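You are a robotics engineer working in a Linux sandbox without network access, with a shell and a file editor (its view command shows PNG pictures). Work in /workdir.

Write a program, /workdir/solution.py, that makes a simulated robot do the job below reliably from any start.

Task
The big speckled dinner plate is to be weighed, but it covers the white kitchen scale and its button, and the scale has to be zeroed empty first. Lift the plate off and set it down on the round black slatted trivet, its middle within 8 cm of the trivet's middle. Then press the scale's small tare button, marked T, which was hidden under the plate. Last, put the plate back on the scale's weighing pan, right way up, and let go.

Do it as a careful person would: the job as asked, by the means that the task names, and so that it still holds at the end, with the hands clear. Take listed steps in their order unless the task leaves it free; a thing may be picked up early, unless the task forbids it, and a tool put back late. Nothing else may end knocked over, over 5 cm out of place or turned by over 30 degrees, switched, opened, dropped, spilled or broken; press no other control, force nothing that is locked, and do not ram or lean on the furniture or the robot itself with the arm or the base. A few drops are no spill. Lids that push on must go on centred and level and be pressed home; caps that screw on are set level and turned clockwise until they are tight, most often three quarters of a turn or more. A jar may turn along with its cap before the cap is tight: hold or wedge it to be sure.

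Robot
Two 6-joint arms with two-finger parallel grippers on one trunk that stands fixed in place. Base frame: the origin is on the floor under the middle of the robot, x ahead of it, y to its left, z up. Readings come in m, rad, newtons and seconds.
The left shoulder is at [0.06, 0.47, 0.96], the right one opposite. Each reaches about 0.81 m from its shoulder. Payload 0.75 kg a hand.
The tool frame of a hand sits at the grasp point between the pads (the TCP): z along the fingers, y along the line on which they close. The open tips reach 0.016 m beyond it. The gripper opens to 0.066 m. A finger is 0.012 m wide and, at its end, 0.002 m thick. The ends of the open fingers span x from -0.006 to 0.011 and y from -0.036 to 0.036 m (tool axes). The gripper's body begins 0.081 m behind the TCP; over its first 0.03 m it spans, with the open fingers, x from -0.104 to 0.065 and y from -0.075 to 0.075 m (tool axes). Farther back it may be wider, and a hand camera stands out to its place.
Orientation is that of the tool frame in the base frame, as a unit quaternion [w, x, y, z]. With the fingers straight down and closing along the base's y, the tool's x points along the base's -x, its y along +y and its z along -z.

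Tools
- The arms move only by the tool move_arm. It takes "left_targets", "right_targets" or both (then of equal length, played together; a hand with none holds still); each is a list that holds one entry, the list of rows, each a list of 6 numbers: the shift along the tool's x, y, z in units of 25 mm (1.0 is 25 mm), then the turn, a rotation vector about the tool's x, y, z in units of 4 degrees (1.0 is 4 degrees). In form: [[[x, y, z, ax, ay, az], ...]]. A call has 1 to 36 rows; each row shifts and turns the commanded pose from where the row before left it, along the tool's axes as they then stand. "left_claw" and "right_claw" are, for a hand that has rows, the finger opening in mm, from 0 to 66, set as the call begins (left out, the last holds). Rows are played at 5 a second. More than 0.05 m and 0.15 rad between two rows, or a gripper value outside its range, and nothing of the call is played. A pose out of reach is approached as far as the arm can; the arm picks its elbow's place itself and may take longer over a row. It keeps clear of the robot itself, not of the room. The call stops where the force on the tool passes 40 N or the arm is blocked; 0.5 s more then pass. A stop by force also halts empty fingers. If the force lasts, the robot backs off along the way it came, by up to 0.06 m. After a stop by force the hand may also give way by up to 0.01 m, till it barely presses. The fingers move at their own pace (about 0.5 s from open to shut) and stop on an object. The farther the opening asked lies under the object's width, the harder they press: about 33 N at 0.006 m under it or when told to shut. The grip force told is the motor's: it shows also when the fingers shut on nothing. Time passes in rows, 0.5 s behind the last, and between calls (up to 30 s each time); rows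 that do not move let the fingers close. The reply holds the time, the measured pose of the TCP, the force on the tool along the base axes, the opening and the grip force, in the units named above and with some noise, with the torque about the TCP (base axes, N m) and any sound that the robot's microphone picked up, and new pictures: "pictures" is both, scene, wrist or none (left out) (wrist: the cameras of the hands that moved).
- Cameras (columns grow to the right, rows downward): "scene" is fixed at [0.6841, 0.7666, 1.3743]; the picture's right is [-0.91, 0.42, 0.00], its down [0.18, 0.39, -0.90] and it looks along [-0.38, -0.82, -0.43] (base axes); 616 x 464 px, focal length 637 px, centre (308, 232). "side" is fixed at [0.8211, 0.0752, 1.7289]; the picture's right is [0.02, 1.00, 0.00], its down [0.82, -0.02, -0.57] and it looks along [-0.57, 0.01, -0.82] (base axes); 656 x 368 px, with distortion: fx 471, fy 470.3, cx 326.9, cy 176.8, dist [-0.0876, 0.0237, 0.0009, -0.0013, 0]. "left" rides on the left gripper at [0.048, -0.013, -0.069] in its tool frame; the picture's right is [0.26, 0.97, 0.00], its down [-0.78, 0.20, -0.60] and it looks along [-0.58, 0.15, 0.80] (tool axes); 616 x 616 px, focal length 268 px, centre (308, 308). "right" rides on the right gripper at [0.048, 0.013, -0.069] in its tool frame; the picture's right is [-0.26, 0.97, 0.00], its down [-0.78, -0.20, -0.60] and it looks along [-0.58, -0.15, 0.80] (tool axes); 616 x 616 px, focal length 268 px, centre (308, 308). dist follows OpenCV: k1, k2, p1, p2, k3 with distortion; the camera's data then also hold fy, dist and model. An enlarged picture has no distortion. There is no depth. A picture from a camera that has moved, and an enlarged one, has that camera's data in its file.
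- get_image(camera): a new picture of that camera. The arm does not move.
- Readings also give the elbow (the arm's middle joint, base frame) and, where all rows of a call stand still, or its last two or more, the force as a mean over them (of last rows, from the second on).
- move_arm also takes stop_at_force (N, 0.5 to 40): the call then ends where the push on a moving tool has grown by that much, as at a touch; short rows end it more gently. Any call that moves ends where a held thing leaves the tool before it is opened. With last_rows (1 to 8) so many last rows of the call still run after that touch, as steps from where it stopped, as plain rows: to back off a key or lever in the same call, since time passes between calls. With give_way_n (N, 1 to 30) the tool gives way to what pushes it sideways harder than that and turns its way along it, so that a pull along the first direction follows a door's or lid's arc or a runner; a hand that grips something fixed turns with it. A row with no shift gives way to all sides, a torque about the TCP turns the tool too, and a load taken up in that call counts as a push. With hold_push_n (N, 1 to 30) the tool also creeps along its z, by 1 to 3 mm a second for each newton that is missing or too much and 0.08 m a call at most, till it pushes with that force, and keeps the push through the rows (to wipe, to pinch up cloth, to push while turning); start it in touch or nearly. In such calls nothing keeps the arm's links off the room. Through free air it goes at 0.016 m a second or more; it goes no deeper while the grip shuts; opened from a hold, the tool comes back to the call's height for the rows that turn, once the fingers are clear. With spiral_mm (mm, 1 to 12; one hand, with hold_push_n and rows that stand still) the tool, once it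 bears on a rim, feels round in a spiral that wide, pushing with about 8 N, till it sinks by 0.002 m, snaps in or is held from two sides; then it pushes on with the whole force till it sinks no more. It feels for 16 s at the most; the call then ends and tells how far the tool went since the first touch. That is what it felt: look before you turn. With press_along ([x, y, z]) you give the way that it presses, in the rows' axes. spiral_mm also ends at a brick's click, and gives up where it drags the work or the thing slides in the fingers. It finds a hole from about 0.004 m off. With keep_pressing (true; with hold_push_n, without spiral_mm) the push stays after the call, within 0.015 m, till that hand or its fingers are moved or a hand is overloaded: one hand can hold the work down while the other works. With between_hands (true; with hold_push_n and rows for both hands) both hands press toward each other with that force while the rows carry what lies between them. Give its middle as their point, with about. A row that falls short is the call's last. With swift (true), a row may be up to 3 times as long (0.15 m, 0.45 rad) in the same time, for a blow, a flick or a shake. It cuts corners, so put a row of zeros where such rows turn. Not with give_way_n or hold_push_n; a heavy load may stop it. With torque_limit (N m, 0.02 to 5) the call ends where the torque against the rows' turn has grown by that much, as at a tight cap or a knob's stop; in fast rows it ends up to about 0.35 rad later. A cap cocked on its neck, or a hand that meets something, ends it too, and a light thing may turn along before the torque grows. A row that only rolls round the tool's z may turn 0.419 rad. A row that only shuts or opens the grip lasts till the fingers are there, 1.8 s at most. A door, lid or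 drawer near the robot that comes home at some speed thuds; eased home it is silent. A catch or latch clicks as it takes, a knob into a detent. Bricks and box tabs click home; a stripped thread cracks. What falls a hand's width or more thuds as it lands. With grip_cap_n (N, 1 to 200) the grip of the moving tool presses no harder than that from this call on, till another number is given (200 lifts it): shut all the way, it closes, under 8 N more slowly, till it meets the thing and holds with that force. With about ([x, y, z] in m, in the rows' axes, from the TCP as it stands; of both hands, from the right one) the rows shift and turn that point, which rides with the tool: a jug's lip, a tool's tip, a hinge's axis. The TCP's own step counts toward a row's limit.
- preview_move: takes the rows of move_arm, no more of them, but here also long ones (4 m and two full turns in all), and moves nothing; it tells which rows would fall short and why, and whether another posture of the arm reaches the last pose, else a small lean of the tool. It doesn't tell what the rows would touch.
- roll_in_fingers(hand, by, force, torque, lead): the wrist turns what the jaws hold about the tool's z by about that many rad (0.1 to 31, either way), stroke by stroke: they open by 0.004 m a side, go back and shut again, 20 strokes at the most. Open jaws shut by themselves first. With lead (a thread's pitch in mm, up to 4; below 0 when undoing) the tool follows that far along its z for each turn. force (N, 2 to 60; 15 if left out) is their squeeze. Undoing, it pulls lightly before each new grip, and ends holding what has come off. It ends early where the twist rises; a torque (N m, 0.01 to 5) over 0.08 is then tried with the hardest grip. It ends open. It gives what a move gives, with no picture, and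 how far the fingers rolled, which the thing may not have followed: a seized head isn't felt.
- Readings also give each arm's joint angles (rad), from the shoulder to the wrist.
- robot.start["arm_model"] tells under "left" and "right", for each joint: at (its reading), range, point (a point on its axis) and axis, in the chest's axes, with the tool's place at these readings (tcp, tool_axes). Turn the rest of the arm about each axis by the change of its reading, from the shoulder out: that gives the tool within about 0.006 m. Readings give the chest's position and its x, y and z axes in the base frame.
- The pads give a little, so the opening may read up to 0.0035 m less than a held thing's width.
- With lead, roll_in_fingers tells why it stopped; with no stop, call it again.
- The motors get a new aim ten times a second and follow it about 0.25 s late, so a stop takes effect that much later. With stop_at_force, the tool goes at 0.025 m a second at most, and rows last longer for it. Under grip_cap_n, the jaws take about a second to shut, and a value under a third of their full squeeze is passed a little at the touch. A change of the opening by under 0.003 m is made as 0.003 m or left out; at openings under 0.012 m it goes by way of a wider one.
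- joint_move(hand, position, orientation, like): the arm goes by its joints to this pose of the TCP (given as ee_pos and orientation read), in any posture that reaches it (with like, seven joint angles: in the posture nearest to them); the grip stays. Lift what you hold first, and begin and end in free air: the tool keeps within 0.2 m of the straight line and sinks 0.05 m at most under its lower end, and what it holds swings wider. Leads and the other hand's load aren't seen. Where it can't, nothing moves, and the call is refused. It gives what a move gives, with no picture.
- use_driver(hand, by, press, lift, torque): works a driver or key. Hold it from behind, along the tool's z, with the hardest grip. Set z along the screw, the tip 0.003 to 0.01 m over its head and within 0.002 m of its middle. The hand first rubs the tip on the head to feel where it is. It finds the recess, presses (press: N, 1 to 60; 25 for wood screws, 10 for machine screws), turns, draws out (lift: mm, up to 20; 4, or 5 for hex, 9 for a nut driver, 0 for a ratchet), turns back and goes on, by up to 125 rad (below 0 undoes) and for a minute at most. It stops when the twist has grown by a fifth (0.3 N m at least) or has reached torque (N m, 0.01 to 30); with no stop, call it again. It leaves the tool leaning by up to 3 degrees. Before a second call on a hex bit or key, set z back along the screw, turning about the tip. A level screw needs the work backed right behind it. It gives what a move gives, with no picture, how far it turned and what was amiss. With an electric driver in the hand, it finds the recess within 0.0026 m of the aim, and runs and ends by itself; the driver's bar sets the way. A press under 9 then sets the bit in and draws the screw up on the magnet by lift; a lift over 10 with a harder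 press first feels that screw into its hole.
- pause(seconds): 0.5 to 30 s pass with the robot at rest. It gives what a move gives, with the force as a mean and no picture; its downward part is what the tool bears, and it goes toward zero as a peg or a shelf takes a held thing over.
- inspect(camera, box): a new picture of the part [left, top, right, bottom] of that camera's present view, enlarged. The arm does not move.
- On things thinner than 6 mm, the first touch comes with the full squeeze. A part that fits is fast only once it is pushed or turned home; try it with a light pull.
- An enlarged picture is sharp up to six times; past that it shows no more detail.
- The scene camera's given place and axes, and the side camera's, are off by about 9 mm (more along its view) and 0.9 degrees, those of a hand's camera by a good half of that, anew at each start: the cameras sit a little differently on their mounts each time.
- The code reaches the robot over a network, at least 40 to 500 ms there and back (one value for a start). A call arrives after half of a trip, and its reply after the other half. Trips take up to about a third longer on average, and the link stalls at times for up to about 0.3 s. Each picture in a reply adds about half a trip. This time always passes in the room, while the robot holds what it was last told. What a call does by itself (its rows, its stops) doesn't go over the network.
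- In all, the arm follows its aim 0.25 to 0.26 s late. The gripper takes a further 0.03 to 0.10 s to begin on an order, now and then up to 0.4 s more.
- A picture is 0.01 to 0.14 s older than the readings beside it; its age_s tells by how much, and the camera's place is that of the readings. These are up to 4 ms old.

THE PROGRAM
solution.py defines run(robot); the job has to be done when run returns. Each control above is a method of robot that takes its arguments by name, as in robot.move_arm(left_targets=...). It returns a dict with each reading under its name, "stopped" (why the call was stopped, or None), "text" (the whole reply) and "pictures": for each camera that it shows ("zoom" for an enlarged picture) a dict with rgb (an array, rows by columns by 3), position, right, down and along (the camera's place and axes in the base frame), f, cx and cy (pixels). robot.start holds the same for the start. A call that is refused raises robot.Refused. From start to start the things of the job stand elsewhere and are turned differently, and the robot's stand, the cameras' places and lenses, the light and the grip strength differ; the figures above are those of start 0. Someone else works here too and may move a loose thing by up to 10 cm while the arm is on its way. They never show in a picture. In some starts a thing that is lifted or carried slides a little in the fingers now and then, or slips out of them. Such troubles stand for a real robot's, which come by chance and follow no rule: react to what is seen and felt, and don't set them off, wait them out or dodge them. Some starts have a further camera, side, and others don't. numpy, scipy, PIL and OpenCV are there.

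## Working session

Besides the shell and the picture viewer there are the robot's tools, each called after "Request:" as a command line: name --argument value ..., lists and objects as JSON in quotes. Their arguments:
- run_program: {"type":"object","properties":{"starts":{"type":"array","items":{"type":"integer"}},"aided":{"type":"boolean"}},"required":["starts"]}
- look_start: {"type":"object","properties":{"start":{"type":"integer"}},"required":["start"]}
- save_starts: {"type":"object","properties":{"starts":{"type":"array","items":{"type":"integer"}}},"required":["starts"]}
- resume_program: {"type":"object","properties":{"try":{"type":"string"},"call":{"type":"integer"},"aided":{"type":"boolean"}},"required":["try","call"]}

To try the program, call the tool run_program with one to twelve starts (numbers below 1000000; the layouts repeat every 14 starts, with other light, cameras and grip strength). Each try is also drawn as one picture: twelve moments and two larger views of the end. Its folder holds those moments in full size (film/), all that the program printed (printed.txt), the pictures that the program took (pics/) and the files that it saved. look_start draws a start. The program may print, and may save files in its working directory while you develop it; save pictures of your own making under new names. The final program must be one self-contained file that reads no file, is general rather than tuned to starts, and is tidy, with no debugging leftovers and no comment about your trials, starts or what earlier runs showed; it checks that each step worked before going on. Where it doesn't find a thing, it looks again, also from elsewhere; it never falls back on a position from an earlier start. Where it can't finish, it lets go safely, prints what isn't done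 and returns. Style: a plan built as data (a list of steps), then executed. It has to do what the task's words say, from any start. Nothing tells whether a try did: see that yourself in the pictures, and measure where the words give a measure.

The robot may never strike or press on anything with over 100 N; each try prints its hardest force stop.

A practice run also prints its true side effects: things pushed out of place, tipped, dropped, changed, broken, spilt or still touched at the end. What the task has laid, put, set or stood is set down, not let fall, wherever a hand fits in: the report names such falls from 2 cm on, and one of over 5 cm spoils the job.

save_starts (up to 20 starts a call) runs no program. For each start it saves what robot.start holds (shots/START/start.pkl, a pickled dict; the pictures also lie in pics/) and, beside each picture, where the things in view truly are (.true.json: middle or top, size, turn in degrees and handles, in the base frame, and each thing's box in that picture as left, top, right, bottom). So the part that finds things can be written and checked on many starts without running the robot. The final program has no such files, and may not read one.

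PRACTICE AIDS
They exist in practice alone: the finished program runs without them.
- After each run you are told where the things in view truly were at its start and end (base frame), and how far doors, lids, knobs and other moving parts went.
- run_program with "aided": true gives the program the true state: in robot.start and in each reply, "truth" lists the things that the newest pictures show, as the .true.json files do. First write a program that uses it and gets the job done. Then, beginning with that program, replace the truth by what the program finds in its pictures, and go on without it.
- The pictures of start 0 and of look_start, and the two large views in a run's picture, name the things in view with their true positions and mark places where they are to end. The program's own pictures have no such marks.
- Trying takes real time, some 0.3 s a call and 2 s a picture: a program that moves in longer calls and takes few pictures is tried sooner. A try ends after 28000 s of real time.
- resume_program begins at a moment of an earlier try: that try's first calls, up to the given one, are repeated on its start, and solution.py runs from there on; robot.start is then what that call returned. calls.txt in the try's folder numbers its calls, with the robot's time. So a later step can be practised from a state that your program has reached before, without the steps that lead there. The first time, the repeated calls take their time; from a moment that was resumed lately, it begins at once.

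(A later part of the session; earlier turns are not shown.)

```bash
cd /workdir && cat src/d_arm.py
```

```text
# ---------------------------------------------------------------- moving

# Reading minus command of each joint (rad) as it turns forward and as it turns back.
FRICTION_LAG = np.array([[-4, 4, 0, 2, -2, -4], [3, 40, 14, 7, 6, 3]]) / 1000
PLATE_LAG = np.array([[0, 7, 0, 9, 4, 0], [0, 13, 3, 11, 6, 0]]) / 1000
LAG_BY_REACH = np.array([[0, 28, 0, 0, 0, 0], [0, 112, 0, 0, 0, 0]]) / 1000     # for each metre beyond 0.5
JOINTS = [0, 1, 3, 4, 5, 6]
STILL = [[0.0] * 6]


def row_between(start, end):
    """The row that leads from one pose (position, axes) to another."""
    return np.r_[start[1].T @ (end[0] - start[0]) / 0.025, np.degrees(rotvec(start[1].T @ end[1])) / 4]


class Arm:
    """One arm. Its joints trail their command, so a path is commanded ahead by their lag."""

    def __init__(self, robot, side):
        self.robot, self.side = robot, side
        self.model = {k: np.array(robot.start["arm_model"][side][k]) for k in ("at", "point", "axis", "tcp")}
        self.shoulder = self.model["point"][1] + robot.start["chest position"]
        self.lags = {False: FRICTION_LAG.copy(), True: FRICTION_LAG + PLATE_LAG}
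        self.loaded = False
        self.camera_offset = np.zeros(3)
        self.read(robot.start)
        self.command = self.position, self.axes

    def read(self, reply):
        self.reply = reply
        self.position = np.array(reply[self.side + "_ee_pos"])
        self.axes = Rotation.from_quat(np.roll(reply[self.side + "_orientation"], -1)).as_matrix()
        self.joints = np.array(reply[self.side + "_joint angles"])[JOINTS]
        self.opening = reply[self.side + "_grip_width"]

    def look(self):
        view = View(self.robot.get_image(camera=self.side)["pictures"][self.side])
        view.position += self.axes @ self.camera_offset
        return view

    def jacobian(self, joints):
        axes, shift, lines = np.eye(3), np.zeros(3), []
        for angle, i in zip(joints, JOINTS):
            point, axis = self.model["point"][i], unit(self.model["axis"][i])
            lines.append((axes @ point + shift, axes @ axis))
            step = turn(axis * (angle - self.model["at"][i]))
            axes, shift = axes @ step, shift + axes @ (point - step @ point)
        tcp = axes @ self.model["tcp"] + shift
        return np.array([np.r_[np.cross(axis, tcp - point), axis] for point, axis in lines]).T

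    def joint_change(self, joints, start, end):
        twist = np.r_[end[0] - start[0], rotvec(end[1] @ start[1].T)]
        jacobian = self.jacobian(joints)
        return np.linalg.solve(jacobian.T @ jacobian + 1e-5 * np.eye(6), jacobian.T @ twist)

    def lag(self):
        return self.joint_change(self.joints, self.command, (self.position, self.axes))

    def rows_to(self, position, axes):
        """Rows that take the command to this pose in a straight line."""
        row = row_between(self.command, (position, axes))
        count = int(max(1, np.ceil(np.linalg.norm(row[:3]) / 1.8), np.ceil(np.linalg.norm(row[3:]) / 2)))
        swing, self.command = np.radians(4 * row[3:]), (position, axes)
        return [(np.r_[turn(-swing * i / count) @ row[:3], row[3:]] / count).tolist() for i in range(count)]

    def can_reach(self, poses):
        rows = [row_between(*pair).tolist() for pair in zip([self.command, *poses], poses)]
        return "fall short" not in self.robot.preview_move(**{self.side + "_targets": [rows]})["text"]

    def play(self, rows, opening=None, **options):
        """Play the rows. Gives why the arm did not get to their end, or None."""
        if opening is not None:
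            options[self.side + "_claw"] = opening * 1000
        for first in range(0, len(rows), 36):
            self.read(self.robot.move_arm(**{self.side + "_targets": [rows[first:first + 36]]}, **options))
            if self.reply["stopped"] or "out of reach" in self.reply["text"]:
                return self.reply["stopped"] or "the pose is out of reach"
        return None

    def swing_to(self, position, axes, posture):
        """Go by the joints; afterwards the command is known to be exactly this pose."""
        orientation = np.roll(Rotation.from_matrix(axes).as_quat(), 1)
        self.read(self.robot.joint_move(hand=self.side, position=position.tolist(),
                                        orientation=orientation.tolist(), like=posture))
        self.command = position, axes

    def rest(self):
        """Set the command to where the hand is, as is needed after a stop."""
        self.command = self.position, self.axes
        with suppress(self.robot.Refused):
            self.swing_to(self.position, self.axes, self.reply[self.side + "_joint angles"])

    def move(self, position, axes=None, step=0.025, opening=None, free=True):
        """Move the hand itself along a straight line. In free air, learn the joints' lag from it."""
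        axes = self.axes if axes is None else axes
        shift, swing = position - self.position, rotvec(axes @ self.axes.T)
        count = int(max(1, np.ceil(np.linalg.norm(shift) / step), np.ceil(np.linalg.norm(swing) / (4 * step))))
        lag, before = self.lag(), self.joints
        joints, pose, rows = before, (self.position, self.axes), []
        for share in np.arange(1, count + 1) / count:
            onward = self.position + share * shift, turn(share * swing) @ self.axes
            change = self.joint_change(joints, pose, onward)
            joints, pose = joints + change, onward
            lags = self.lags[self.loaded] + LAG_BY_REACH * (gap(pose[0], self.shoulder) - 0.5)
            full = np.where(change > 0, lags[0], lags[1])
            lag = full + (lag - full) * np.exp(-abs(change) / 0.002)
            trail = self.jacobian(joints) @ lag
            rows += self.rows_to(pose[0] - trail[:3], turn(-trail[3:]) @ pose[1])
        stopped = self.play(rows + STILL, opening)
        if stopped:
            self.rest()
            raise Trouble(f"the {self.side} arm stopped: {stopped}")
        if free:
            sliding = (abs(lag - full) < 0.001) & (abs(self.joints - before) > 0.003)
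            surplus = np.clip(self.lag() - lags, -0.025, 0.025)
            telling = np.array([sliding & (change > 0) | (surplus[0] < 0), sliding & (change < 0) | (surplus[1] > 0)])
            self.lags[self.loaded] += 0.7 * surplus * telling

    def settle(self, position, axes=None, within=0.003, **options):
        """Move, and trim till the hand is there."""
        axes = self.axes if axes is None else axes
        for _ in range(4):
            self.move(position, axes, **options)
            if np.linalg.norm(self.position - position) < within:
                return
        if np.linalg.norm(self.position - position) > 2 * within:
            raise Trouble(f"the {self.side} hand does not get to its place")

    def grip(self, opening, rows):
        if self.play(STILL * rows, opening):
            self.rest()


class Observer:
    """The camera of the idle hand. It is levelled on the resting plate, as its own tilt is unsure."""

    def __init__(self, arm):
        self.arm, self.righting, self.rise = arm, np.eye(3), 0.0
        view = View(arm.reply["pictures"][arm.side])
        self.mount, self.mount_axes = arm.axes.T @ (view.position - arm.position), arm.axes.T @ view.axes

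    def aim(self, place, right_end, left_end):
        """From this place, put both ends of the work area in the clear part of the picture."""
        rays = unit(np.array([right_end[:3], left_end[:3]]) - place) @ self.righting
        camera = Rotation.align_vectors(rays, unit(np.array([[-0.4, -0.53, 1], [0.4, -0.53, 1]])))[0]
        axes = camera.as_matrix() @ self.mount_axes.T
        self.arm.move(place - axes @ self.mount, axes, step=0.035, free=False)

    def look(self):
        view = self.arm.look()
        view.axes, view.position = self.righting @ view.axes, view.position + self.rise * UP
        return view

    def level_on(self, view, plate, within):
        """Correct the camera so that this plate lies flat on a support, if its height fits that."""
        righting = turn([-plate[3], -plate[4], 0])
        centre = view.position + righting @ (plate[:3] - view.position)
        if abs(centre[2] - RIM_Z) > within:
            return None
        self.righting, self.rise = righting @ self.righting, self.rise + RIM_Z - centre[2]
        return level(centre[0], centre[1], RIM_Z)

    def first_sight(self, expected, reach):
        """Find the plate on its support and level on it. Smaller crockery seems to lie much lower."""
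        view = self.look()
        plates = (self.level_on(view, pose, 0.03) for pose in find_discs(view, expected, reach, 0.06, 10))
        return next((plate for plate in plates if plate is not None), None)
```

```bash
cd /workdir && cat src/e_job.py
```

```text
# ---------------------------------------------------------------- the job

VIEWPOINTS = np.array([[0.31, -0.19, 1.28], [0.27, -0.15, 1.27], [0.33, -0.27, 1.31], [0.24, -0.24, 1.33]])
WORK_AREA = np.array([[0.44, -0.15, SUPPORT_Z], [0.44, 0.20, SUPPORT_Z]])
SECOND_LOOKS = np.array([[0, 0, 0], [0, -0.03, 0.03], [0, 0.03, 0.03], [-0.03, 0, 0.05]])
ANYWHERE = level(0.45, 0.05, RIM_Z)                      # middle of a search over the whole counter
SIDE_POSTURE = [1.1, 0.0, 0.0, 2.4, 1.6, -0.8, 0.4]      # forearm rolled so that the jaws close vertically
GRASP_PITCH, CARRY_PITCH, PRESS_PITCH = np.radians([24, 13, 60])
WIDE, AROUND_RIM, LOOSE, EMPTY, SHUT = 0.066, 0.024, 0.014, 0.0006, 0.0
RIM_IN_JAWS = np.array([0.0, 0.006, -0.015])             # the rim's edge in tool axes, before shutting
FINGERTIP = np.array([0.0, 0.0, 0.016])
CARRY_CLEARANCE = 0.017
FLAT = 3.5                                               # degrees
ON_COUNTER = [0.05, 0.05, 0.002, 0.005, 0.005, 0.3]      # leeway of the scale's pose for the observer
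FROM_HAND = [0.05, 0.05, 0.015, 0.05, 0.05, 0.3]         # and for the hand's camera


def hand_axes(yaw, pitch):
    """Fingers along this heading and pitched down, one above the other, the camera on the right."""
    along = np.cos(pitch) * heading(yaw) - np.sin(pitch) * UP
    right = heading(yaw - np.pi / 2)
    return np.column_stack([right, np.cross(along, right), along])


def underside(plate):
    """Height of the lowest point of the plate."""
    return min(placed(plate, CIRCLE * FOOT_RADIUS - PLATE_HEIGHT * UP)[:, 2].min(),
               placed(plate, RIM)[:, 2].min() - 0.004)


class Job:
    """The actions. Things' poses are the observer's, and a link leads from there to the hand's readings.

    The link depends on the arm's posture; steep_link holds with the fingers pointing steeply down.
    """

    def __init__(self, robot):
        self.hand, self.observer = Arm(robot, "left"), Observer(Arm(robot, "right"))
        self.plate = self.trivet = self.scale = None
        self.link, self.steep_link = np.zeros(3), np.zeros(6)
        self.yaw, self.upright, self.uphill = 0.0, np.eye(3), np.zeros(3)
        self.view = None
        self.ready = self.at_rim = self.tared = False

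    # Looking

    def survey(self):
        for place in VIEWPOINTS:
            self.observer.aim(place, *WORK_AREA)
            plate = self.observer.first_sight(ANYWHERE, 0.36)
            trivet = find_trivet(self.observer.look()) if plate is not None else None
            if trivet is None:
                continue
            self.observer.aim(place, *sorted([trivet, plate], key=lambda pose: pose[1]))
            self.plate, self.trivet = self.observer.first_sight(plate, 0.12), trivet
            if self.plate is not None:
                self.scale = self.plate - PLATE_HEIGHT * np.r_[UP, 0, 0, 0]
                return
        raise Trouble("the plate and the trivet are not in sight")

    def watch(self, what, find):
        """Find something with the observer, if need be from other viewpoints."""
        for place in [None, *VIEWPOINTS]:
            if place is not None:
                self.observer.aim(place, *WORK_AREA)
            self.view = self.observer.look()
            found = find(self.view)
            if found is not None:
                return found
        raise Trouble(f"the {what} is not in sight")

    def spot(self, what, place, axes, find):
        """Find something with the hand's camera from this place, if need be from others near it."""
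        for shift in SECOND_LOOKS:
            self.hand.settle(place + shift, axes, 0.012, opening=WIDE)
            found = find(self.hand.look())
            if found is not None:
                return found
        raise Trouble(f"the hand does not see the {what}")

    def see_plate(self):
        def find(view):
            poses = find_discs(view, self.plate, 0.05, 0.04, 15) or find_discs(view, self.plate, 0.12, 0.06, 25)
            return next((pose for pose in poses if underside(pose) > COUNTER_Z - 0.015), None)

        self.plate = self.watch("plate", find)

    def glimpse_plate(self):
        """For setting down and letting go, which have to go on even if the plate can't be seen."""
        with suppress(Trouble):
            self.see_plate()

    def see_scale(self):
        """Where the plate hides the scale, it is where it was last seen."""
        if gap(self.plate, self.scale) > 0.17:
            self.scale = self.watch("scale", lambda view: find_scale(view, self.scale, 0.15, ON_COUNTER))

    def see_trivet(self):
        """Where the plate hides the trivet, it is where it was last seen."""
        if gap(self.plate, self.trivet) > 0.17:
            self.trivet = self.watch("trivet", find_trivet)

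    def trivet_place(self):
        """A little toward the robot, which leaves room for the fingers, and clear of the scale.

        A trivet well in front of the scale may have a foot beyond the counter's edge and would
        tip that way, so there the plate goes a little past its middle. On a far trivet it goes
        toward the shoulder, as a stretched arm's friction reads as an overload.
        """
        trivet = find_trivet(self.view)
        self.trivet = self.trivet if trivet is None else trivet
        inward = np.clip(self.scale[0] - 0.035 - self.trivet[0], -0.012, 0.009)
        aside = np.clip(0.24 - gap(self.trivet, self.scale), 0, 0.008) * direction(self.scale, self.trivet)
        shoulder = self.hand.shoulder
        nearer = np.interp(gap(self.trivet, shoulder), [0.72, 0.79], [0, 0.025]) * direction(self.trivet, shoulder)
        return self.trivet[:3] + [inward, 0, 0] + aside + nearer + self.uphill

    def pan_place(self):
        return placed(self.scale, PAN_ON_SCALE - [0.005, 0, 0])

    def near_edge(self):
        return placed(self.plate, -PLATE_RADIUS * heading(self.yaw))

    def droop(self):
        """By how many degrees the plate slopes down from the hand."""
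        return np.degrees((self.near_edge()[2] - self.plate[2]) / PLATE_RADIUS)

    # Checks

    def check_ready(self):
        require(self.ready, "the hand is not ready")

    def check_hold(self):
        require(self.hand.opening >= EMPTY, "the plate is not firmly in the fingers")

    def check_rest(self, middle, within):
        require(not self.at_rim, "the hand is still at the plate")
        require(gap(self.plate, middle) < within, "the plate is not at its place")
        require(tilt_of(self.plate) < FLAT and abs(self.plate[2] - RIM_Z) < 0.009, "the plate does not lie flat on it")

    def check_on_trivet(self):
        """If the plate leans, the next go sets it down farther uphill."""
        self.see_plate()
        if tilt_of(self.plate) > FLAT and gap(self.plate, self.trivet) < 0.055:
            self.uphill = self.uphill + 0.012 * unit(np.array([-self.plate[4], self.plate[3], 0]))
        self.check_rest(self.trivet, 0.055)

    def check_tared(self):
        require(self.tared, "the button has not clicked")

    def check_on_pan(self):
        self.see_plate()
        self.check_rest(placed(self.scale, PAN_ON_SCALE), 0.02)

    # The hand

    def heading_for(self, centre):
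        """A heading from which the arm can take a plate there, with wrist and elbow well bent."""
        centre, shoulder = np.r_[centre[:2], RIM_Z] + self.link, self.hand.shoulder
        bend = np.radians(np.interp(gap(centre, shoulder), [0.66, 0.75], [30, 18]))
        best = np.arctan2(centre[1] - shoulder[1], centre[0] - shoulder[0]) + bend
        for yaw in sorted(np.radians(np.arange(-70, 25, 5)), key=lambda yaw: abs(yaw - best)):
            ahead, axes = heading(yaw), hand_axes(yaw, GRASP_PITCH)
            poses = [(centre - 0.085 * ahead + 0.05 * UP, hand_axes(yaw, CARRY_PITCH)), (centre - 0.1 * ahead, axes),
                     (centre - 0.17 * ahead + 0.02 * UP, axes), (centre - 0.205 * ahead + 0.11 * UP, axes)]
            if gap(centre - 0.29 * ahead, shoulder) < 0.545 and self.hand.can_reach(poses):
                return yaw
        raise Trouble("the place is out of the arm's reach")

    def ready_hand(self):
        """Turn the hand sideways and calibrate its camera on the fingertips, with the plate behind them."""
        hand = self.hand
        place, axes = self.plate[:3] + [-0.085, -0.03, 0.145], hand_axes(*np.radians([-15, 52]))
        for detour in ([0, 0, 0], [0, 0.03, 0.03], [0.02, 0.06, 0.08]):
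            with suppress(hand.robot.Refused):
                hand.swing_to(place + detour, axes, SIDE_POSTURE)
                break
        else:
            raise Trouble("the arm finds no way to turn the hand sideways")
        hand.move(place, axes, opening=WIDE)
        hand.grip(WIDE, 1)
        hand.camera_offset = np.zeros(3)
        hand.camera_offset = camera_offset(hand.look(), hand.position, hand.axes, hand.opening)
        self.steep_link = self.spot("plate", place, axes, partial(find_plate, expected=self.plate)) - self.plate
        self.link, self.ready = self.steep_link[:3], True

    def reach_rim(self):
        """Bring the open jaws round the near rim, finding the rim anew as they come closer."""
        hand = self.hand
        self.see_plate()
        seen, self.yaw = self.plate, self.heading_for(self.plate)
        ahead, expected = heading(self.yaw), seen + np.r_[self.link, 0, 0, 0]
        rim = self.spot("plate", expected[:3] - 0.19 * ahead + 0.11 * UP, hand_axes(self.yaw, GRASP_PITCH),
                        partial(find_plate, expected=expected))
        self.upright = turn(np.r_[(rim - seen)[3:5], 0])
        axes = self.upright @ turn(ahead * (ahead[:2] @ seen[3:5])) @ hand_axes(self.yaw, GRASP_PITCH)

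        def short_of_rim(distance):
            return placed(rim, -PLATE_RADIUS * ahead) - axes @ RIM_IN_JAWS - distance * axes[:, 2]

        hand.move(short_of_rim(0.085) + 0.01 * UP, axes, opening=AROUND_RIM)
        for distance in (0.066, 0.044):
            hand.settle(short_of_rim(distance), axes, 0.004, step=0.012)
            rim = refit_rim(hand.look(), rim, ahead)
            require(rim is not None, "the plate is not where it was")
        self.see_plate()
        require(gap(self.plate, seen) < 0.008, "the plate has moved")
        self.link = rim[:3] - self.plate[:3]
        hand.settle(short_of_rim(0.036), axes, 0.0025, step=0.008)
        self.at_rim = True
        lowest = short_of_rim(0.0)[2] + COUNTER_Z + PLATE_HEIGHT - self.near_edge()[2]     # fingertip on the counter
        for distance in (0.02, 0.0):
            hand.move(np.maximum(short_of_rim(distance), [-1, -1, lowest]), axes, step=0.008, free=distance > 0)

    def lift_plate(self):
        hand = self.hand
        hand.grip(SHUT, 4)
        hand.loaded = True
        self.check_hold()
        height = SUPPORT_Z + CARRY_CLEARANCE + 0.045 - self.near_edge()[2]
        hand.settle(hand.position + height * UP, self.upright @ hand_axes(self.yaw, CARRY_PITCH), 0.006, step=0.01)
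        self.check_hold()
        ahead = heading(self.yaw)
        self.plate = self.plate + np.r_[(height - 0.02) * UP, -0.17 * ahead[1], 0.17 * ahead[0], 0]
        self.see_plate()

    def steer(self, centre, yaw):
        """Move the held plate's middle to this place, its underside a little above the supports."""
        hand, swing = self.hand, turn(UP * (yaw - self.yaw))
        centre = np.r_[centre, self.plate[2] + SUPPORT_Z + CARRY_CLEARANCE - underside(self.plate)]
        lever = (self.plate[:3] - self.near_edge()) * (1 + RIM_IN_JAWS[2] / PLATE_RADIUS)
        self.link = hand.position + lever - self.plate[:3]
        self.yaw, self.upright = yaw, swing @ self.upright @ swing.T
        self.plate = np.r_[centre, swing @ self.plate[3:]]
        hand.move(centre + self.link - swing @ lever, self.upright @ hand_axes(yaw, CARRY_PITCH), step=0.016)
        self.check_hold()

    def carry_plate(self, place):
        """Carry it low along the counter's front, clear of the crockery behind, to above the place.

        It goes in short stages, since the plate may slide in the fingers and the place may be moved.
        """
        for _ in range(14):
            goal = place()
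            if gap(self.plate, goal) < 0.007:
                return
            across = goal[1] - self.plate[1]
            share = 1 / (abs(across) // 0.1 + 1)
            lane = goal[0] if abs(across) < 0.04 else min(goal[0], self.scale[0] - 0.03)
            self.steer([lane, self.plate[1] + share * across], self.yaw + share * (self.heading_for(goal) - self.yaw))
            self.see_plate()
        raise Trouble("the plate does not get to its place")

    def lower_plate(self):
        """Lower till the plate bears, then ease its near side down on the lower finger."""
        hand, hanging = self.hand, self.droop()
        touching = hand.position - max(0, underside(self.plate) - SUPPORT_Z) * UP
        for beyond in (0.006, 0.012, 0.018, 0.026):
            hand.move(touching - beyond * UP, self.upright @ hand_axes(self.yaw, CARRY_PITCH),
                      step=0.005, free=False)
            self.glimpse_plate()
            held_up = hand.position[2] - (touching[2] - beyond) > 0.009
            if held_up or self.droop() < hanging - 0.8 or underside(self.plate) < COUNTER_Z + 0.004:
                break
            hanging = max(hanging, self.droop())
        rim_z = underside(self.plate) + PLATE_HEIGHT
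        edge = hand.position + hand.axes @ [0.0, -0.004, RIM_IN_JAWS[2]] - (self.near_edge()[2] - rim_z) * UP
        axes = self.upright @ hand_axes(self.yaw, GRASP_PITCH)
        hand.grip(LOOSE, 2)
        hand.loaded = False
        self.plate = level(self.plate[0], self.plate[1], rim_z)
        hand.move(edge - axes @ RIM_IN_JAWS, axes, step=0.005, free=False)
        hand.grip(AROUND_RIM, 2)
        hand.move(edge - axes @ RIM_IN_JAWS - 0.003 * UP, axes, step=0.005, free=False)

    def leave_rim(self):
        """Draw the jaws off the rim along its slope. If the plate comes along, ease the finger off it."""
        hand = self.hand
        start, axes = hand.position, hand.axes
        back = -(self.upright @ hand_axes(self.yaw, np.radians(19)))[:, 2]
        self.glimpse_plate()
        raised = min(self.droop() + 0.2, 0.7)
        for distance in (0.008, 0.018, 0.032, 0.055):
            before = self.plate
            hand.move(start + distance * back, axes, step=0.008)
            self.glimpse_plate()
            if gap(self.plate, before) > 0.0025:
                start = start + (-0.005 if self.droop() > raised else 0.005) * UP
        self.at_rim = False
        hand.move(hand.position + 0.02 * back + 0.08 * UP, axes)

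    def reach_button(self):
        """Bring the shut fingertips just above the tare button."""
        hand, axes = self.hand, hand_axes(np.radians(-10), PRESS_PITCH)
        expected = self.scale + self.steep_link
        scale = self.spot("bare scale", placed(expected, BUTTON_ON_SCALE) + [0.0, 0.02, 0.15], axes,
                          partial(find_scale, around=expected, reach=0.06, leeway=FROM_HAND))
        button = placed(scale, BUTTON_ON_SCALE)
        for height in (0.05, 0.03):
            hand.settle(button + height * UP - axes @ FINGERTIP, axes, 0.004, opening=SHUT)
            button = find_button(hand.look(), button, 0.016)
            require(button is not None, "the button is not where it was")
        hand.settle(button + 0.014 * UP - axes @ FINGERTIP, axes, 0.002, step=0.006)

    def press_button(self):
        hand = self.hand
        down = np.r_[hand.command[1].T @ -UP / 0.025, 0, 0, 0]
        hand.play([(0.003 * down).tolist()] * 14, stop_at_force=12)
        clicked = "click" in hand.reply["text"]
        hand.play([(0.003 * down).tolist()] * 4 + STILL * 2)
        clicked |= "click" in hand.reply["text"]
        hand.play([(-0.025 * down).tolist()] * 5)
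        hand.rest()
        self.tared = clicked

    def clear_hand(self):
        hand = self.hand
        if self.at_rim:
            self.leave_rim()
        position = np.r_[hand.position[:2], max(hand.position[2], RIM_Z + self.link[2] + 0.12)]
        hand.move(position)
        hand.grip(WIDE, 1)

    def bears_plate(self):
        """The thin rim barely parts the jaws, so where they read shut, see whether it rises with them."""
        hand = self.hand
        hand.grip(SHUT, 2)
        self.glimpse_plate()
        if hand.opening < EMPTY:
            low = self.near_edge()[2]
            hand.move(hand.position + 0.012 * UP, step=0.006, free=False)
            self.glimpse_plate()
            hand.loaded = self.near_edge()[2] > low + 0.004
        return hand.loaded

    def let_go(self):
        """After trouble: set down whatever is held, and take the hand clear."""
        if self.hand.loaded and self.bears_plate():
            self.lower_plate()
        self.clear_hand()


def make_plan(job):
    """The steps in their order: the aim, the actions that reach it, and the check that they did."""
    def move_plate(place):
        return [job.reach_rim, job.lift_plate, partial(job.carry_plate, place), job.lower_plate, job.leave_rim]

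    return [
        Step("find the plate and the trivet", [job.survey, job.ready_hand], job.check_ready),
        Step("set the plate down on the trivet", [job.see_trivet, *move_plate(job.trivet_place)],
             job.check_on_trivet),
        Step("press the tare button", [job.see_scale, job.reach_button, job.press_button], job.check_tared),
        Step("put the plate back on the pan", [job.see_scale, *move_plate(job.pan_place), job.clear_hand],
             job.check_on_pan),
    ]


def goes_well(robot, aim, actions):
    try:
        for action in actions:
            action()
    except (Trouble, robot.Refused) as trouble:
        print(f"While trying to {aim}: {trouble}")
        return False
    return True


def attempt(robot, job, step):
    """One go at a step. Tells whether its aim is reached."""
    if not goes_well(robot, step.aim, step.actions):
        for _ in range(3):
            if goes_well(robot, "let go", [job.let_go]):
                break
    return goes_well(robot, step.aim, [step.check])


def run(robot):
    job = Job(robot)
    plan = make_plan(job)
    for number, step in enumerate(plan):
        if not any(attempt(robot, job, step) for _ in range(5)):
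            print("Not done: " + "; ".join(step.aim for step in plan[number:]))
            return
    print("Done: the plate is back on the zeroed scale.")
```

Request:
run_program --starts '[4001,4002,4003,4004,4005,4006,4007,4008,4009,4010,4011,4012]' --aided true

```text
start 4001: the program ran to its end; ended at 145 s after 114 calls; force stops 0; side effects: none; picture: runs/024_start4001/film.png
truly, at the start (base frame, m): dinner plate middle [0.449, 0.205, 0.939], turned -90.0 degrees; trivet top [0.424, -0.015, 0.928], turned 93.0 degrees; kitchen scale pan top [0.489, 0.205, 0.928], turned -90.0 degrees; kitchen scale middle [0.471, 0.205, 0.919], turned -90.0 degrees; trivet middle [0.424, -0.015, 0.919], turned 93.0 degrees; chilli seed bowl middle [0.64, -0.5, 0.929], turned -90.0 degrees; serving plate middle [0.68, 0.275, 0.92], turned -90.0 degrees; front left burner knob middle [0.522, -0.772, 0.954], turned to 0.0 degrees (shut 0.0, open 170.0); tablespoon middle [0.625, -0.335, 0.919], turned 82.0 degrees
truly, at the end (base frame, m): dinner plate middle [0.483, 0.208, 0.939], turned -91.0 degrees; trivet top [0.424, -0.015, 0.928], turned 93.0 degrees; kitchen scale tare button middle [0.385, 0.15, 0.929], slid to -0.0 (shut 0.0, open 0.002); kitchen scale pan top [0.489, 0.205, 0.928], turned -90.0 degrees; kitchen scale middle [0.471, 0.205, 0.919], turned -90.0 degrees; trivet middle [0.424, -0.015, 0.919], turned 93.0 degrees; serving plate middle [0.68, 0.275, 0.92], turned -90.0 degrees; sauce bowl middle [0.665, 0.035, 0.944], turned -90.0 degrees; tablespoon middle [0.625, -0.335, 0.919], turned 82.0 degrees
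truly, parts that move: front left burner knob turns from 0 (shut) to 170 (open) degrees: 0 at the start, 0 to 0 on the way, 0 at the end; kitchen scale tare button slides from 0 (shut) to 2 (open) mm: -0 at the start, -0 to 2 on the way, -0 at the end; right pan cupboard door turns from 0 (shut) to 108 (open) degrees: 0 at the start, 0 to 0 on the way, 0 at the end; top drawer unit drawer slides from 0 (shut) to 475 (open) mm: 0 at the start, 0 to 0 on the way, 0 at the end
Done: the plate is back on the zeroed scale.

start 4002: the program ran to its end; ended at 126 s after 124 calls; force stops 0; side effects: none; picture: runs/024_start4002/film.png
truly, at the start (base frame, m): dinner plate middle [0.499, 0.205, 0.939], turned -90.0 degrees; trivet top [0.48, -0.214, 0.928], turned -70.0 degrees; kitchen scale tare button middle [0.435, 0.15, 0.929], slid to -0.0 (shut 0.0, open 0.002); kitchen scale pan top [0.539, 0.205, 0.928], turned -90.0 degrees; kitchen scale middle [0.521, 0.205, 0.919], turned -90.0 degrees; trivet middle [0.48, -0.214, 0.919], turned -70.0 degrees
truly, at the end (base frame, m): dinner plate middle [0.532, 0.198, 0.939], turned -87.0 degrees; trivet top [0.48, -0.214, 0.928], turned -70.0 degrees; kitchen scale tare button middle [0.435, 0.15, 0.929], slid to -0.0 (shut 0.0, open 0.002); kitchen scale pan top [0.539, 0.205, 0.928], turned -90.0 degrees; kitchen scale middle [0.521, 0.205, 0.919], turned -90.0 degrees; trivet middle [0.48, -0.214, 0.919], turned -70.0 degrees; sauce bowl middle [0.715, 0.035, 0.944], turned -90.0 degrees; serving plate middle [0.73, 0.275, 0.92], turned -90.0 degrees
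truly, parts that move: kitchen scale tare button slides from 0 (shut) to 2 (open) mm: -0 at the start, -0 to 2 on the way, -0 at the end; right pan cupboard door turns from 0 (shut) to 108 (open) degrees: 0 at the start, 0 to 0 on the way, 0 at the end; top drawer unit drawer slides from 0 (shut) to 475 (open) mm: 0 at the start, 0 to 0 on the way, 0 at the end; second drawer unit drawer slides from 0 (shut) to 475 (open) mm: 0 at the start, 0 to 0 on the way, 0 at the end
Done: the plate is back on the zeroed scale.

start 4003: the program ran to its end; ended at 131 s after 120 calls; force stops 0; side effects: none; picture: runs/024_start4003/film.png
truly, at the start (base frame, m): dinner plate middle [0.449, 0.205, 0.939], turned -90.0 degrees; trivet top [0.429, -0.111, 0.928], turned -174.0 degrees; kitchen scale pan top [0.489, 0.205, 0.928], turned -90.0 degrees; trivet middle [0.429, -0.111, 0.919], turned -174.0 degrees; kitchen scale middle [0.471, 0.205, 0.919], turned -90.0 degrees; serving plate middle [0.68, 0.275, 0.92], turned -90.0 degrees; sauce bowl middle [0.665, 0.035, 0.944], turned -90.0 degrees
truly, at the end (base frame, m): dinner plate middle [0.482, 0.201, 0.939], turned -85.0 degrees; trivet top [0.429, -0.111, 0.928], turned -174.0 degrees; kitchen scale tare button middle [0.385, 0.15, 0.929], slid to -0.0 (shut 0.0, open 0.002); kitchen scale pan top [0.489, 0.205, 0.928], turned -90.0 degrees; kitchen scale middle [0.471, 0.205, 0.919], turned -90.0 degrees; trivet middle [0.429, -0.111, 0.919], turned -174.0 degrees; serving plate middle [0.68, 0.275, 0.92], turned -90.0 degrees; sauce bowl middle [0.665, 0.035, 0.944], turned -90.0 degrees; tablespoon middle [0.625, -0.335, 0.919], turned 82.0 degrees
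truly, parts that move: kitchen scale tare button slides from 0 (shut) to 2 (open) mm: -0 at the start, -0 to 2 on the way, -0 at the end; right pan cupboard door turns from 0 (shut) to 108 (open) degrees: 0 at the start, 0 to 0 on the way, 0 at the end; top drawer unit drawer slides from 0 (shut) to 475 (open) mm: 0 at the start, 0 to 0 on the way, 0 at the end; second drawer unit drawer slides from 0 (shut) to 475 (open) mm: 0 at the start, 0 to 0 on the way, 0 at the end
Done: the plate is back on the zeroed scale.

start 4004: the program ran to its end; ended at 136 s after 123 calls; force stops 0; side effects: none; picture: runs/024_start4004/film.png
truly, at the start (base frame, m): dinner plate middle [0.449, 0.255, 0.939], turned -90.0 degrees; trivet top [0.446, -0.076, 0.928], turned -36.0 degrees; kitchen scale tare button middle [0.385, 0.2, 0.929], slid to -0.0 (shut 0.0, open 0.002); kitchen scale pan top [0.489, 0.255, 0.928], turned -90.0 degrees; kitchen scale middle [0.471, 0.255, 0.919], turned -90.0 degrees; igniter button middle [0.54, -0.657, 0.951], slid to -0.0 (shut 0.0, open 0.006); front left burner knob middle [0.522, -0.722, 0.954], turned to 0.0 degrees (shut 0.0, open 170.0); chilli seed bowl middle [0.64, -0.45, 0.929], turned -90.0 degrees; trivet middle [0.446, -0.076, 0.919], turned -36.0 degrees; serving plate middle [0.68, 0.325, 0.92], turned -90.0 degrees; steel skimmer middle [0.608, -0.765, 1.103], turned -142.0 degrees; sauce bowl middle [0.665, 0.085, 0.944], turned -90.0 degrees
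truly, at the end (base frame, m): dinner plate middle [0.484, 0.255, 0.939], turned -86.0 degrees; trivet top [0.446, -0.076, 0.928], turned -36.0 degrees; kitchen scale tare button middle [0.385, 0.2, 0.929], slid to -0.0 (shut 0.0, open 0.002); kitchen scale pan top [0.489, 0.255, 0.928], turned -90.0 degrees; kitchen scale middle [0.471, 0.255, 0.919], turned -90.0 degrees; trivet middle [0.446, -0.076, 0.919], turned -36.0 degrees; serving plate middle [0.68, 0.325, 0.92], turned -90.0 degrees; sauce bowl middle [0.665, 0.085, 0.944], turned -90.0 degrees; tablespoon middle [0.625, -0.285, 0.919], turned 82.0 degrees
truly, parts that move: kitchen scale tare button slides from 0 (shut) to 2 (open) mm: -0 at the start, -0 to 2 on the way, -0 at the end; igniter button slides from 0 (shut) to 6 (open) mm: -0 at the start, -0 to -0 on the way, -0 at the end; front left burner knob turns from 0 (shut) to 170 (open) degrees: 0 at the start, 0 to 0 on the way, 0 at the end; right pan cupboard door turns from 0 (shut) to 108 (open) degrees: 0 at the start, 0 to 0 on the way, 0 at the end; top drawer unit drawer slides from 0 (shut) to 475 (open) mm: 0 at the start, 0 to 0 on the way, 0 at the end; second drawer unit drawer slides from 0 (shut) to 475 (open) mm: 0 at the start, 0 to 0 on the way, 0 at the end
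Done: the plate is back on the zeroed scale.

start 4005: the program ran to its end; ended at 130 s after 115 calls; force stops 0; side effects: none; picture: runs/024_start4005/film.png
truly, at the start (base frame, m): dinner plate middle [0.449, 0.205, 0.939], turned -90.0 degrees; trivet top [0.394, -0.056, 0.928], turned 11.0 degrees; kitchen scale pan top [0.489, 0.205, 0.928], turned -90.0 degrees; kitchen scale middle [0.471, 0.205, 0.919], turned -90.0 degrees; trivet middle [0.394, -0.056, 0.919], turned 11.0 degrees; chilli seed bowl middle [0.64, -0.5, 0.929], turned -90.0 degrees; front left burner knob middle [0.522, -0.772, 0.954], turned to 0.0 degrees (shut 0.0, open 170.0); tablespoon middle [0.625, -0.335, 0.919], turned 82.0 degrees
truly, at the end (base frame, m): dinner plate middle [0.482, 0.204, 0.939], turned -84.0 degrees; trivet top [0.394, -0.056, 0.928], turned 11.0 degrees; kitchen scale tare button middle [0.385, 0.15, 0.929], slid to -0.0 (shut 0.0, open 0.002); kitchen scale pan top [0.489, 0.205, 0.928], turned -90.0 degrees; kitchen scale middle [0.471, 0.205, 0.919], turned -90.0 degrees; trivet middle [0.394, -0.056, 0.919], turned 11.0 degrees; serving plate middle [0.68, 0.275, 0.92], turned -90.0 degrees; sauce bowl middle [0.665, 0.035, 0.944], turned -90.0 degrees; tablespoon middle [0.625, -0.335, 0.919], turned 82.0 degrees
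truly, parts that move: front left burner knob turns from 0 (shut) to 170 (open) degrees: 0 at the start, 0 to 0 on the way, 0 at the end; kitchen scale tare button slides from 0 (shut) to 2 (open) mm: -0 at the start, -0 to 2 on the way, -0 at the end; right pan cupboard door turns from 0 (shut) to 108 (open) degrees: 0 at the start, 0 to 0 on the way, 0 at the end; top drawer unit drawer slides from 0 (shut) to 475 (open) mm: 0 at the start, 0 to 0 on the way, 0 at the end
Done: the plate is back on the zeroed scale.

start 4006: the program ran to its end; ended at 134 s after 114 calls; force stops 0; side effects: none; picture: runs/024_start4006/film.png
truly, at the start (base frame, m): dinner plate middle [0.449, 0.255, 0.939], turned -90.0 degrees; trivet top [0.409, -0.025, 0.928], turned -114.0 degrees; kitchen scale pan top [0.489, 0.255, 0.928], turned -90.0 degrees; trivet middle [0.409, -0.025, 0.919], turned -114.0 degrees; kitchen scale middle [0.471, 0.255, 0.919], turned -90.0 degrees; serving plate middle [0.68, 0.325, 0.92], turned -90.0 degrees; sauce bowl middle [0.665, 0.085, 0.944], turned -90.0 degrees; teaspoon middle [0.69, 0.495, 0.917], turned -10.0 degrees; garlic bulb middle [0.65, 0.635, 0.947], turned -70.0 degrees
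truly, at the end (base frame, m): dinner plate middle [0.487, 0.25, 0.939], turned -89.0 degrees; trivet top [0.409, -0.025, 0.928], turned -114.0 degrees; kitchen scale tare button middle [0.387, 0.2, 0.929], slid to -0.0 (shut 0.0, open 0.002); kitchen scale pan top [0.491, 0.254, 0.928], turned -90.0 degrees; kitchen scale middle [0.473, 0.254, 0.919], turned -90.0 degrees; trivet middle [0.409, -0.025, 0.919], turned -114.0 degrees; serving plate middle [0.68, 0.325, 0.92], turned -90.0 degrees; sauce bowl middle [0.665, 0.085, 0.944], turned -90.0 degrees; tablespoon middle [0.625, -0.285, 0.919], turned 82.0 degrees
truly, parts that move: kitchen scale tare button slides from 0 (shut) to 2 (open) mm: -0 at the start, -0 to 2 on the way, -0 at the end; right pan cupboard door turns from 0 (shut) to 108 (open) degrees: 0 at the start, 0 to 0 on the way, 0 at the end; top drawer unit drawer slides from 0 (shut) to 475 (open) mm: 0 at the start, 0 to 0 on the way, 0 at the end
Done: the plate is back on the zeroed scale.

start 4007: the program ran to its end; ended at 130 s after 114 calls; force stops 0; side effects: none; picture: runs/024_start4007/film.png
truly, at the start (base frame, m): dinner plate middle [0.499, 0.155, 0.939], turned -90.0 degrees; trivet top [0.481, -0.085, 0.928], turned -122.0 degrees; kitchen scale tare button middle [0.435, 0.1, 0.929], slid to -0.0 (shut 0.0, open 0.002); kitchen scale pan top [0.539, 0.155, 0.928], turned -90.0 degrees; trivet middle [0.481, -0.085, 0.919], turned -122.0 degrees; kitchen scale middle [0.521, 0.155, 0.919], turned -90.0 degrees
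truly, at the end (base frame, m): dinner plate middle [0.531, 0.153, 0.939], turned -87.0 degrees; trivet top [0.481, -0.085, 0.928], turned -122.0 degrees; kitchen scale tare button middle [0.435, 0.1, 0.929], slid to -0.0 (shut 0.0, open 0.002); kitchen scale pan top [0.539, 0.155, 0.928], turned -90.0 degrees; kitchen scale middle [0.521, 0.155, 0.919], turned -90.0 degrees; trivet middle [0.481, -0.085, 0.919], turned -122.0 degrees; serving plate middle [0.73, 0.225, 0.92], turned -90.0 degrees; sauce bowl middle [0.715, -0.015, 0.944], turned -90.0 degrees
truly, parts that move: kitchen scale tare button slides from 0 (shut) to 2 (open) mm: -0 at the start, -0 to 2 on the way, -0 at the end; right pan cupboard door turns from 0 (shut) to 108 (open) degrees: 0 at the start, 0 to 0 on the way, 0 at the end; top drawer unit drawer slides from 0 (shut) to 475 (open) mm: 0 at the start, 0 to 0 on the way, 0 at the end
Done: the plate is back on the zeroed scale.

start 4008: the program ran to its end; ended at 140 s after 114 calls; force stops 0; side effects: none; picture: runs/024_start4008/film.png
truly, at the start (base frame, m): dinner plate middle [0.399, 0.255, 0.939], turned -90.0 degrees; trivet top [0.356, 0.033, 0.928], turned 63.0 degrees; kitchen scale pan top [0.439, 0.255, 0.928], turned -90.0 degrees; kitchen scale middle [0.421, 0.255, 0.919], turned -90.0 degrees; trivet middle [0.356, 0.033, 0.919], turned 63.0 degrees; igniter button middle [0.49, -0.657, 0.951], slid to -0.0 (shut 0.0, open 0.006); serving plate middle [0.63, 0.325, 0.92], turned -90.0 degrees; front left burner knob middle [0.472, -0.722, 0.954], turned to 0.0 degrees (shut 0.0, open 170.0); chilli seed bowl middle [0.59, -0.45, 0.929], turned -90.0 degrees; sauce bowl middle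 [0.615, 0.085, 0.944], turned -90.0 degrees; steel skimmer middle [0.558, -0.765, 1.103], turned -142.0 degrees; steel kadai middle [0.622, -0.71, 1.076], turned -89.0 degrees; teaspoon middle [0.64, 0.495, 0.917], turned -10.0 degrees; tablespoon middle [0.575, -0.285, 0.919], turned 82.0 degrees; pan support middle [0.622, -0.71, 1.012], turned -43.0 degrees; garlic bulb middle [0.6, 0.635, 0.947], turned -70.0 degrees
truly, at the end (base frame, m): dinner plate middle [0.433, 0.258, 0.939], turned -87.0 degrees; trivet top [0.356, 0.033, 0.928], turned 63.0 degrees; kitchen scale tare button middle [0.335, 0.2, 0.929], slid to -0.0 (shut 0.0, open 0.002); kitchen scale pan top [0.439, 0.255, 0.928], turned -90.0 degrees; kitchen scale middle [0.421, 0.255, 0.919], turned -90.0 degrees; trivet middle [0.356, 0.033, 0.919], turned 63.0 degrees; serving plate middle [0.63, 0.325, 0.92], turned -90.0 degrees; tablespoon middle [0.575, -0.285, 0.919], turned 82.0 degrees; sauce bowl middle [0.615, 0.085, 0.944], turned -90.0 degrees
truly, parts that move: igniter button slides from 0 (shut) to 6 (open) mm: -0 at the start, -0 to -0 on the way, -0 at the end; front left burner knob turns from 0 (shut) to 170 (open) degrees: 0 at the start, 0 to 0 on the way, 0 at the end; kitchen scale tare button slides from 0 (shut) to 2 (open) mm: -0 at the start, -0 to 2 on the way, -0 at the end; right pan cupboard door turns from 0 (shut) to 108 (open) degrees: 0 at the start, 0 to 0 on the way, 0 at the end; top drawer unit drawer slides from 0 (shut) to 475 (open) mm: 0 at the start, 0 to 0 on the way, 0 at the end
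Done: the plate is back on the zeroed scale.

start 4009: the program ran to its end; ended at 140 s after 114 calls; force stops 0; side effects: none; picture: runs/024_start4009/film.png
truly, at the start (base frame, m): dinner plate middle [0.399, 0.205, 0.939], turned -90.0 degrees; trivet top [0.39, 0.004, 0.928], turned -87.0 degrees; kitchen scale pan top [0.439, 0.205, 0.928], turned -90.0 degrees; kitchen scale middle [0.421, 0.205, 0.919], turned -90.0 degrees; chilli seed bowl middle [0.59, -0.5, 0.929], turned -90.0 degrees; front left burner knob middle [0.472, -0.772, 0.954], turned to 0.0 degrees (shut 0.0, open 170.0); trivet middle [0.39, 0.004, 0.919], turned -87.0 degrees; tablespoon middle [0.575, -0.335, 0.919], turned 82.0 degrees; serving plate middle [0.63, 0.275, 0.92], turned -90.0 degrees; steel skimmer middle [0.558, -0.815, 1.103], turned -142.0 degrees; steel kadai middle [0.622, -0.76, 1.076], turned -89.0 degrees
truly, at the end (base frame, m): dinner plate middle [0.437, 0.207, 0.939], turned -79.0 degrees; trivet top [0.39, 0.004, 0.928], turned -87.0 degrees; kitchen scale tare button middle [0.336, 0.15, 0.929], slid to -0.0 (shut 0.0, open 0.002); kitchen scale pan top [0.44, 0.205, 0.928], turned -90.0 degrees; kitchen scale middle [0.422, 0.205, 0.919], turned -90.0 degrees; trivet middle [0.39, 0.004, 0.919], turned -87.0 degrees; serving plate middle [0.63, 0.275, 0.92], turned -90.0 degrees; sauce bowl middle [0.615, 0.035, 0.944], turned -90.0 degrees; tablespoon middle [0.575, -0.335, 0.919], turned 82.0 degrees
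truly, parts that move: front left burner knob turns from 0 (shut) to 170 (open) degrees: 0 at the start, 0 to 0 on the way, 0 at the end; kitchen scale tare button slides from 0 (shut) to 2 (open) mm: -0 at the start, -0 to 2 on the way, -0 at the end; right pan cupboard door turns from 0 (shut) to 108 (open) degrees: 0 at the start, 0 to 0 on the way, 0 at the end; top drawer unit drawer slides from 0 (shut) to 475 (open) mm: 0 at the start, 0 to 0 on the way, 0 at the end
Done: the plate is back on the zeroed scale.

start 4010: the program ran to its end; ended at 122 s after 117 calls; force stops 0; side effects: none; picture: runs/024_start4010/film.png
truly, at the start (base frame, m): dinner plate middle [0.399, 0.055, 0.939], turned -90.0 degrees; trivet top [0.395, -0.168, 0.928], turned 14.0 degrees; kitchen scale pan top [0.439, 0.055, 0.928], turned -90.0 degrees; trivet middle [0.395, -0.168, 0.919], turned 14.0 degrees; kitchen scale middle [0.421, 0.055, 0.919], turned -90.0 degrees; sauce bowl middle [0.615, -0.115, 0.944], turned -90.0 degrees; serving plate middle [0.63, 0.125, 0.92], turned -90.0 degrees; tablespoon middle [0.575, -0.485, 0.919], turned 82.0 degrees; fried fish piece middle [0.691, -0.305, 0.928], turned -179.0 degrees
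truly, at the end (base frame, m): dinner plate middle [0.435, 0.058, 0.939], turned -84.0 degrees; trivet top [0.395, -0.168, 0.928], turned 14.0 degrees; kitchen scale tare button middle [0.335, 0.0, 0.929], slid to -0.0 (shut 0.0, open 0.002); kitchen scale pan top [0.439, 0.055, 0.928], turned -90.0 degrees; kitchen scale middle [0.421, 0.055, 0.919], turned -90.0 degrees; trivet middle [0.395, -0.168, 0.919], turned 14.0 degrees; serving plate middle [0.63, 0.125, 0.92], turned -90.0 degrees; sauce bowl middle [0.615, -0.115, 0.944], turned -90.0 degrees
truly, parts that move: right pan cupboard door turns from 0 (shut) to 108 (open) degrees: 0 at the start, 0 to 0 on the way, 0 at the end; kitchen scale tare button slides from 0 (shut) to 2 (open) mm: -0 at the start, -0 to 2 on the way, -0 at the end; top drawer unit drawer slides from 0 (shut) to 475 (open) mm: 0 at the start, 0 to 0 on the way, 0 at the end
Done: the plate is back on the zeroed scale.

start 4011: the program ran to its end; ended at 127 s after 117 calls; force stops 0; side effects: none; picture: runs/024_start4011/film.png
truly, at the start (base frame, m): dinner plate middle [0.449, 0.205, 0.939], turned -90.0 degrees; trivet top [0.438, -0.067, 0.928], turned 25.0 degrees; kitchen scale pan top [0.489, 0.205, 0.928], turned -90.0 degrees; trivet middle [0.438, -0.067, 0.919], turned 25.0 degrees; kitchen scale middle [0.471, 0.205, 0.919], turned -90.0 degrees; serving plate middle [0.68, 0.275, 0.92], turned -90.0 degrees; sauce bowl middle [0.665, 0.035, 0.944], turned -90.0 degrees
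truly, at the end (base frame, m): dinner plate middle [0.485, 0.205, 0.939], turned -86.0 degrees; trivet top [0.438, -0.067, 0.928], turned 25.0 degrees; kitchen scale tare button middle [0.385, 0.15, 0.929], slid to -0.0 (shut 0.0, open 0.002); kitchen scale pan top [0.489, 0.205, 0.928], turned -90.0 degrees; kitchen scale middle [0.471, 0.205, 0.919], turned -90.0 degrees; trivet middle [0.438, -0.067, 0.919], turned 25.0 degrees; serving plate middle [0.68, 0.275, 0.92], turned -90.0 degrees; sauce bowl middle [0.665, 0.035, 0.944], turned -90.0 degrees; tablespoon middle [0.625, -0.335, 0.919], turned 82.0 degrees
truly, parts that move: kitchen scale tare button slides from 0 (shut) to 2 (open) mm: -0 at the start, -0 to 2 on the way, -0 at the end; right pan cupboard door turns from 0 (shut) to 108 (open) degrees: 0 at the start, 0 to 0 on the way, 0 at the end; top drawer unit drawer slides from 0 (shut) to 475 (open) mm: 0 at the start, 0 to 0 on the way, 0 at the end
Done: the plate is back on the zeroed scale.

start 4012: the program ran to its end; ended at 114 s after 117 calls; force stops 0; side effects: none; picture: runs/024_start4012/film.png
truly, at the start (base frame, m): dinner plate middle [0.449, 0.205, 0.939], turned -90.0 degrees; trivet top [0.456, -0.066, 0.928], turned -100.0 degrees; kitchen scale pan top [0.489, 0.205, 0.928], turned -90.0 degrees; trivet middle [0.456, -0.066, 0.919], turned -100.0 degrees; kitchen scale middle [0.471, 0.205, 0.919], turned -90.0 degrees; sauce bowl middle [0.665, 0.035, 0.944], turned -90.0 degrees
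truly, at the end (base frame, m): dinner plate middle [0.489, 0.205, 0.939], turned -93.0 degrees; trivet top [0.456, -0.066, 0.928], turned -100.0 degrees; kitchen scale tare button middle [0.385, 0.15, 0.929], slid to -0.0 (shut 0.0, open 0.002); kitchen scale pan top [0.489, 0.205, 0.928], turned -90.0 degrees; kitchen scale middle [0.471, 0.205, 0.919], turned -90.0 degrees; trivet middle [0.456, -0.066, 0.919], turned -100.0 degrees; serving plate middle [0.68, 0.275, 0.92], turned -90.0 degrees; sauce bowl middle [0.665, 0.035, 0.944], turned -90.0 degrees; tablespoon middle [0.625, -0.335, 0.919], turned 82.0 degrees
truly, parts that move: kitchen scale tare button slides from 0 (shut) to 2 (open) mm: -0 at the start, -0 to 2 on the way, -0 at the end; right pan cupboard door turns from 0 (shut) to 108 (open) degrees: 0 at the start, 0 to 0 on the way, 0 at the end; top drawer unit drawer slides from 0 (shut) to 475 (open) mm: 0 at the start, 0 to 0 on the way, 0 at the end; second drawer unit drawer slides from 0 (shut) to 475 (open) mm: 0 at the start, 0 to 0 on the way, 0 at the end
Done: the plate is back on the zeroed scale.
```

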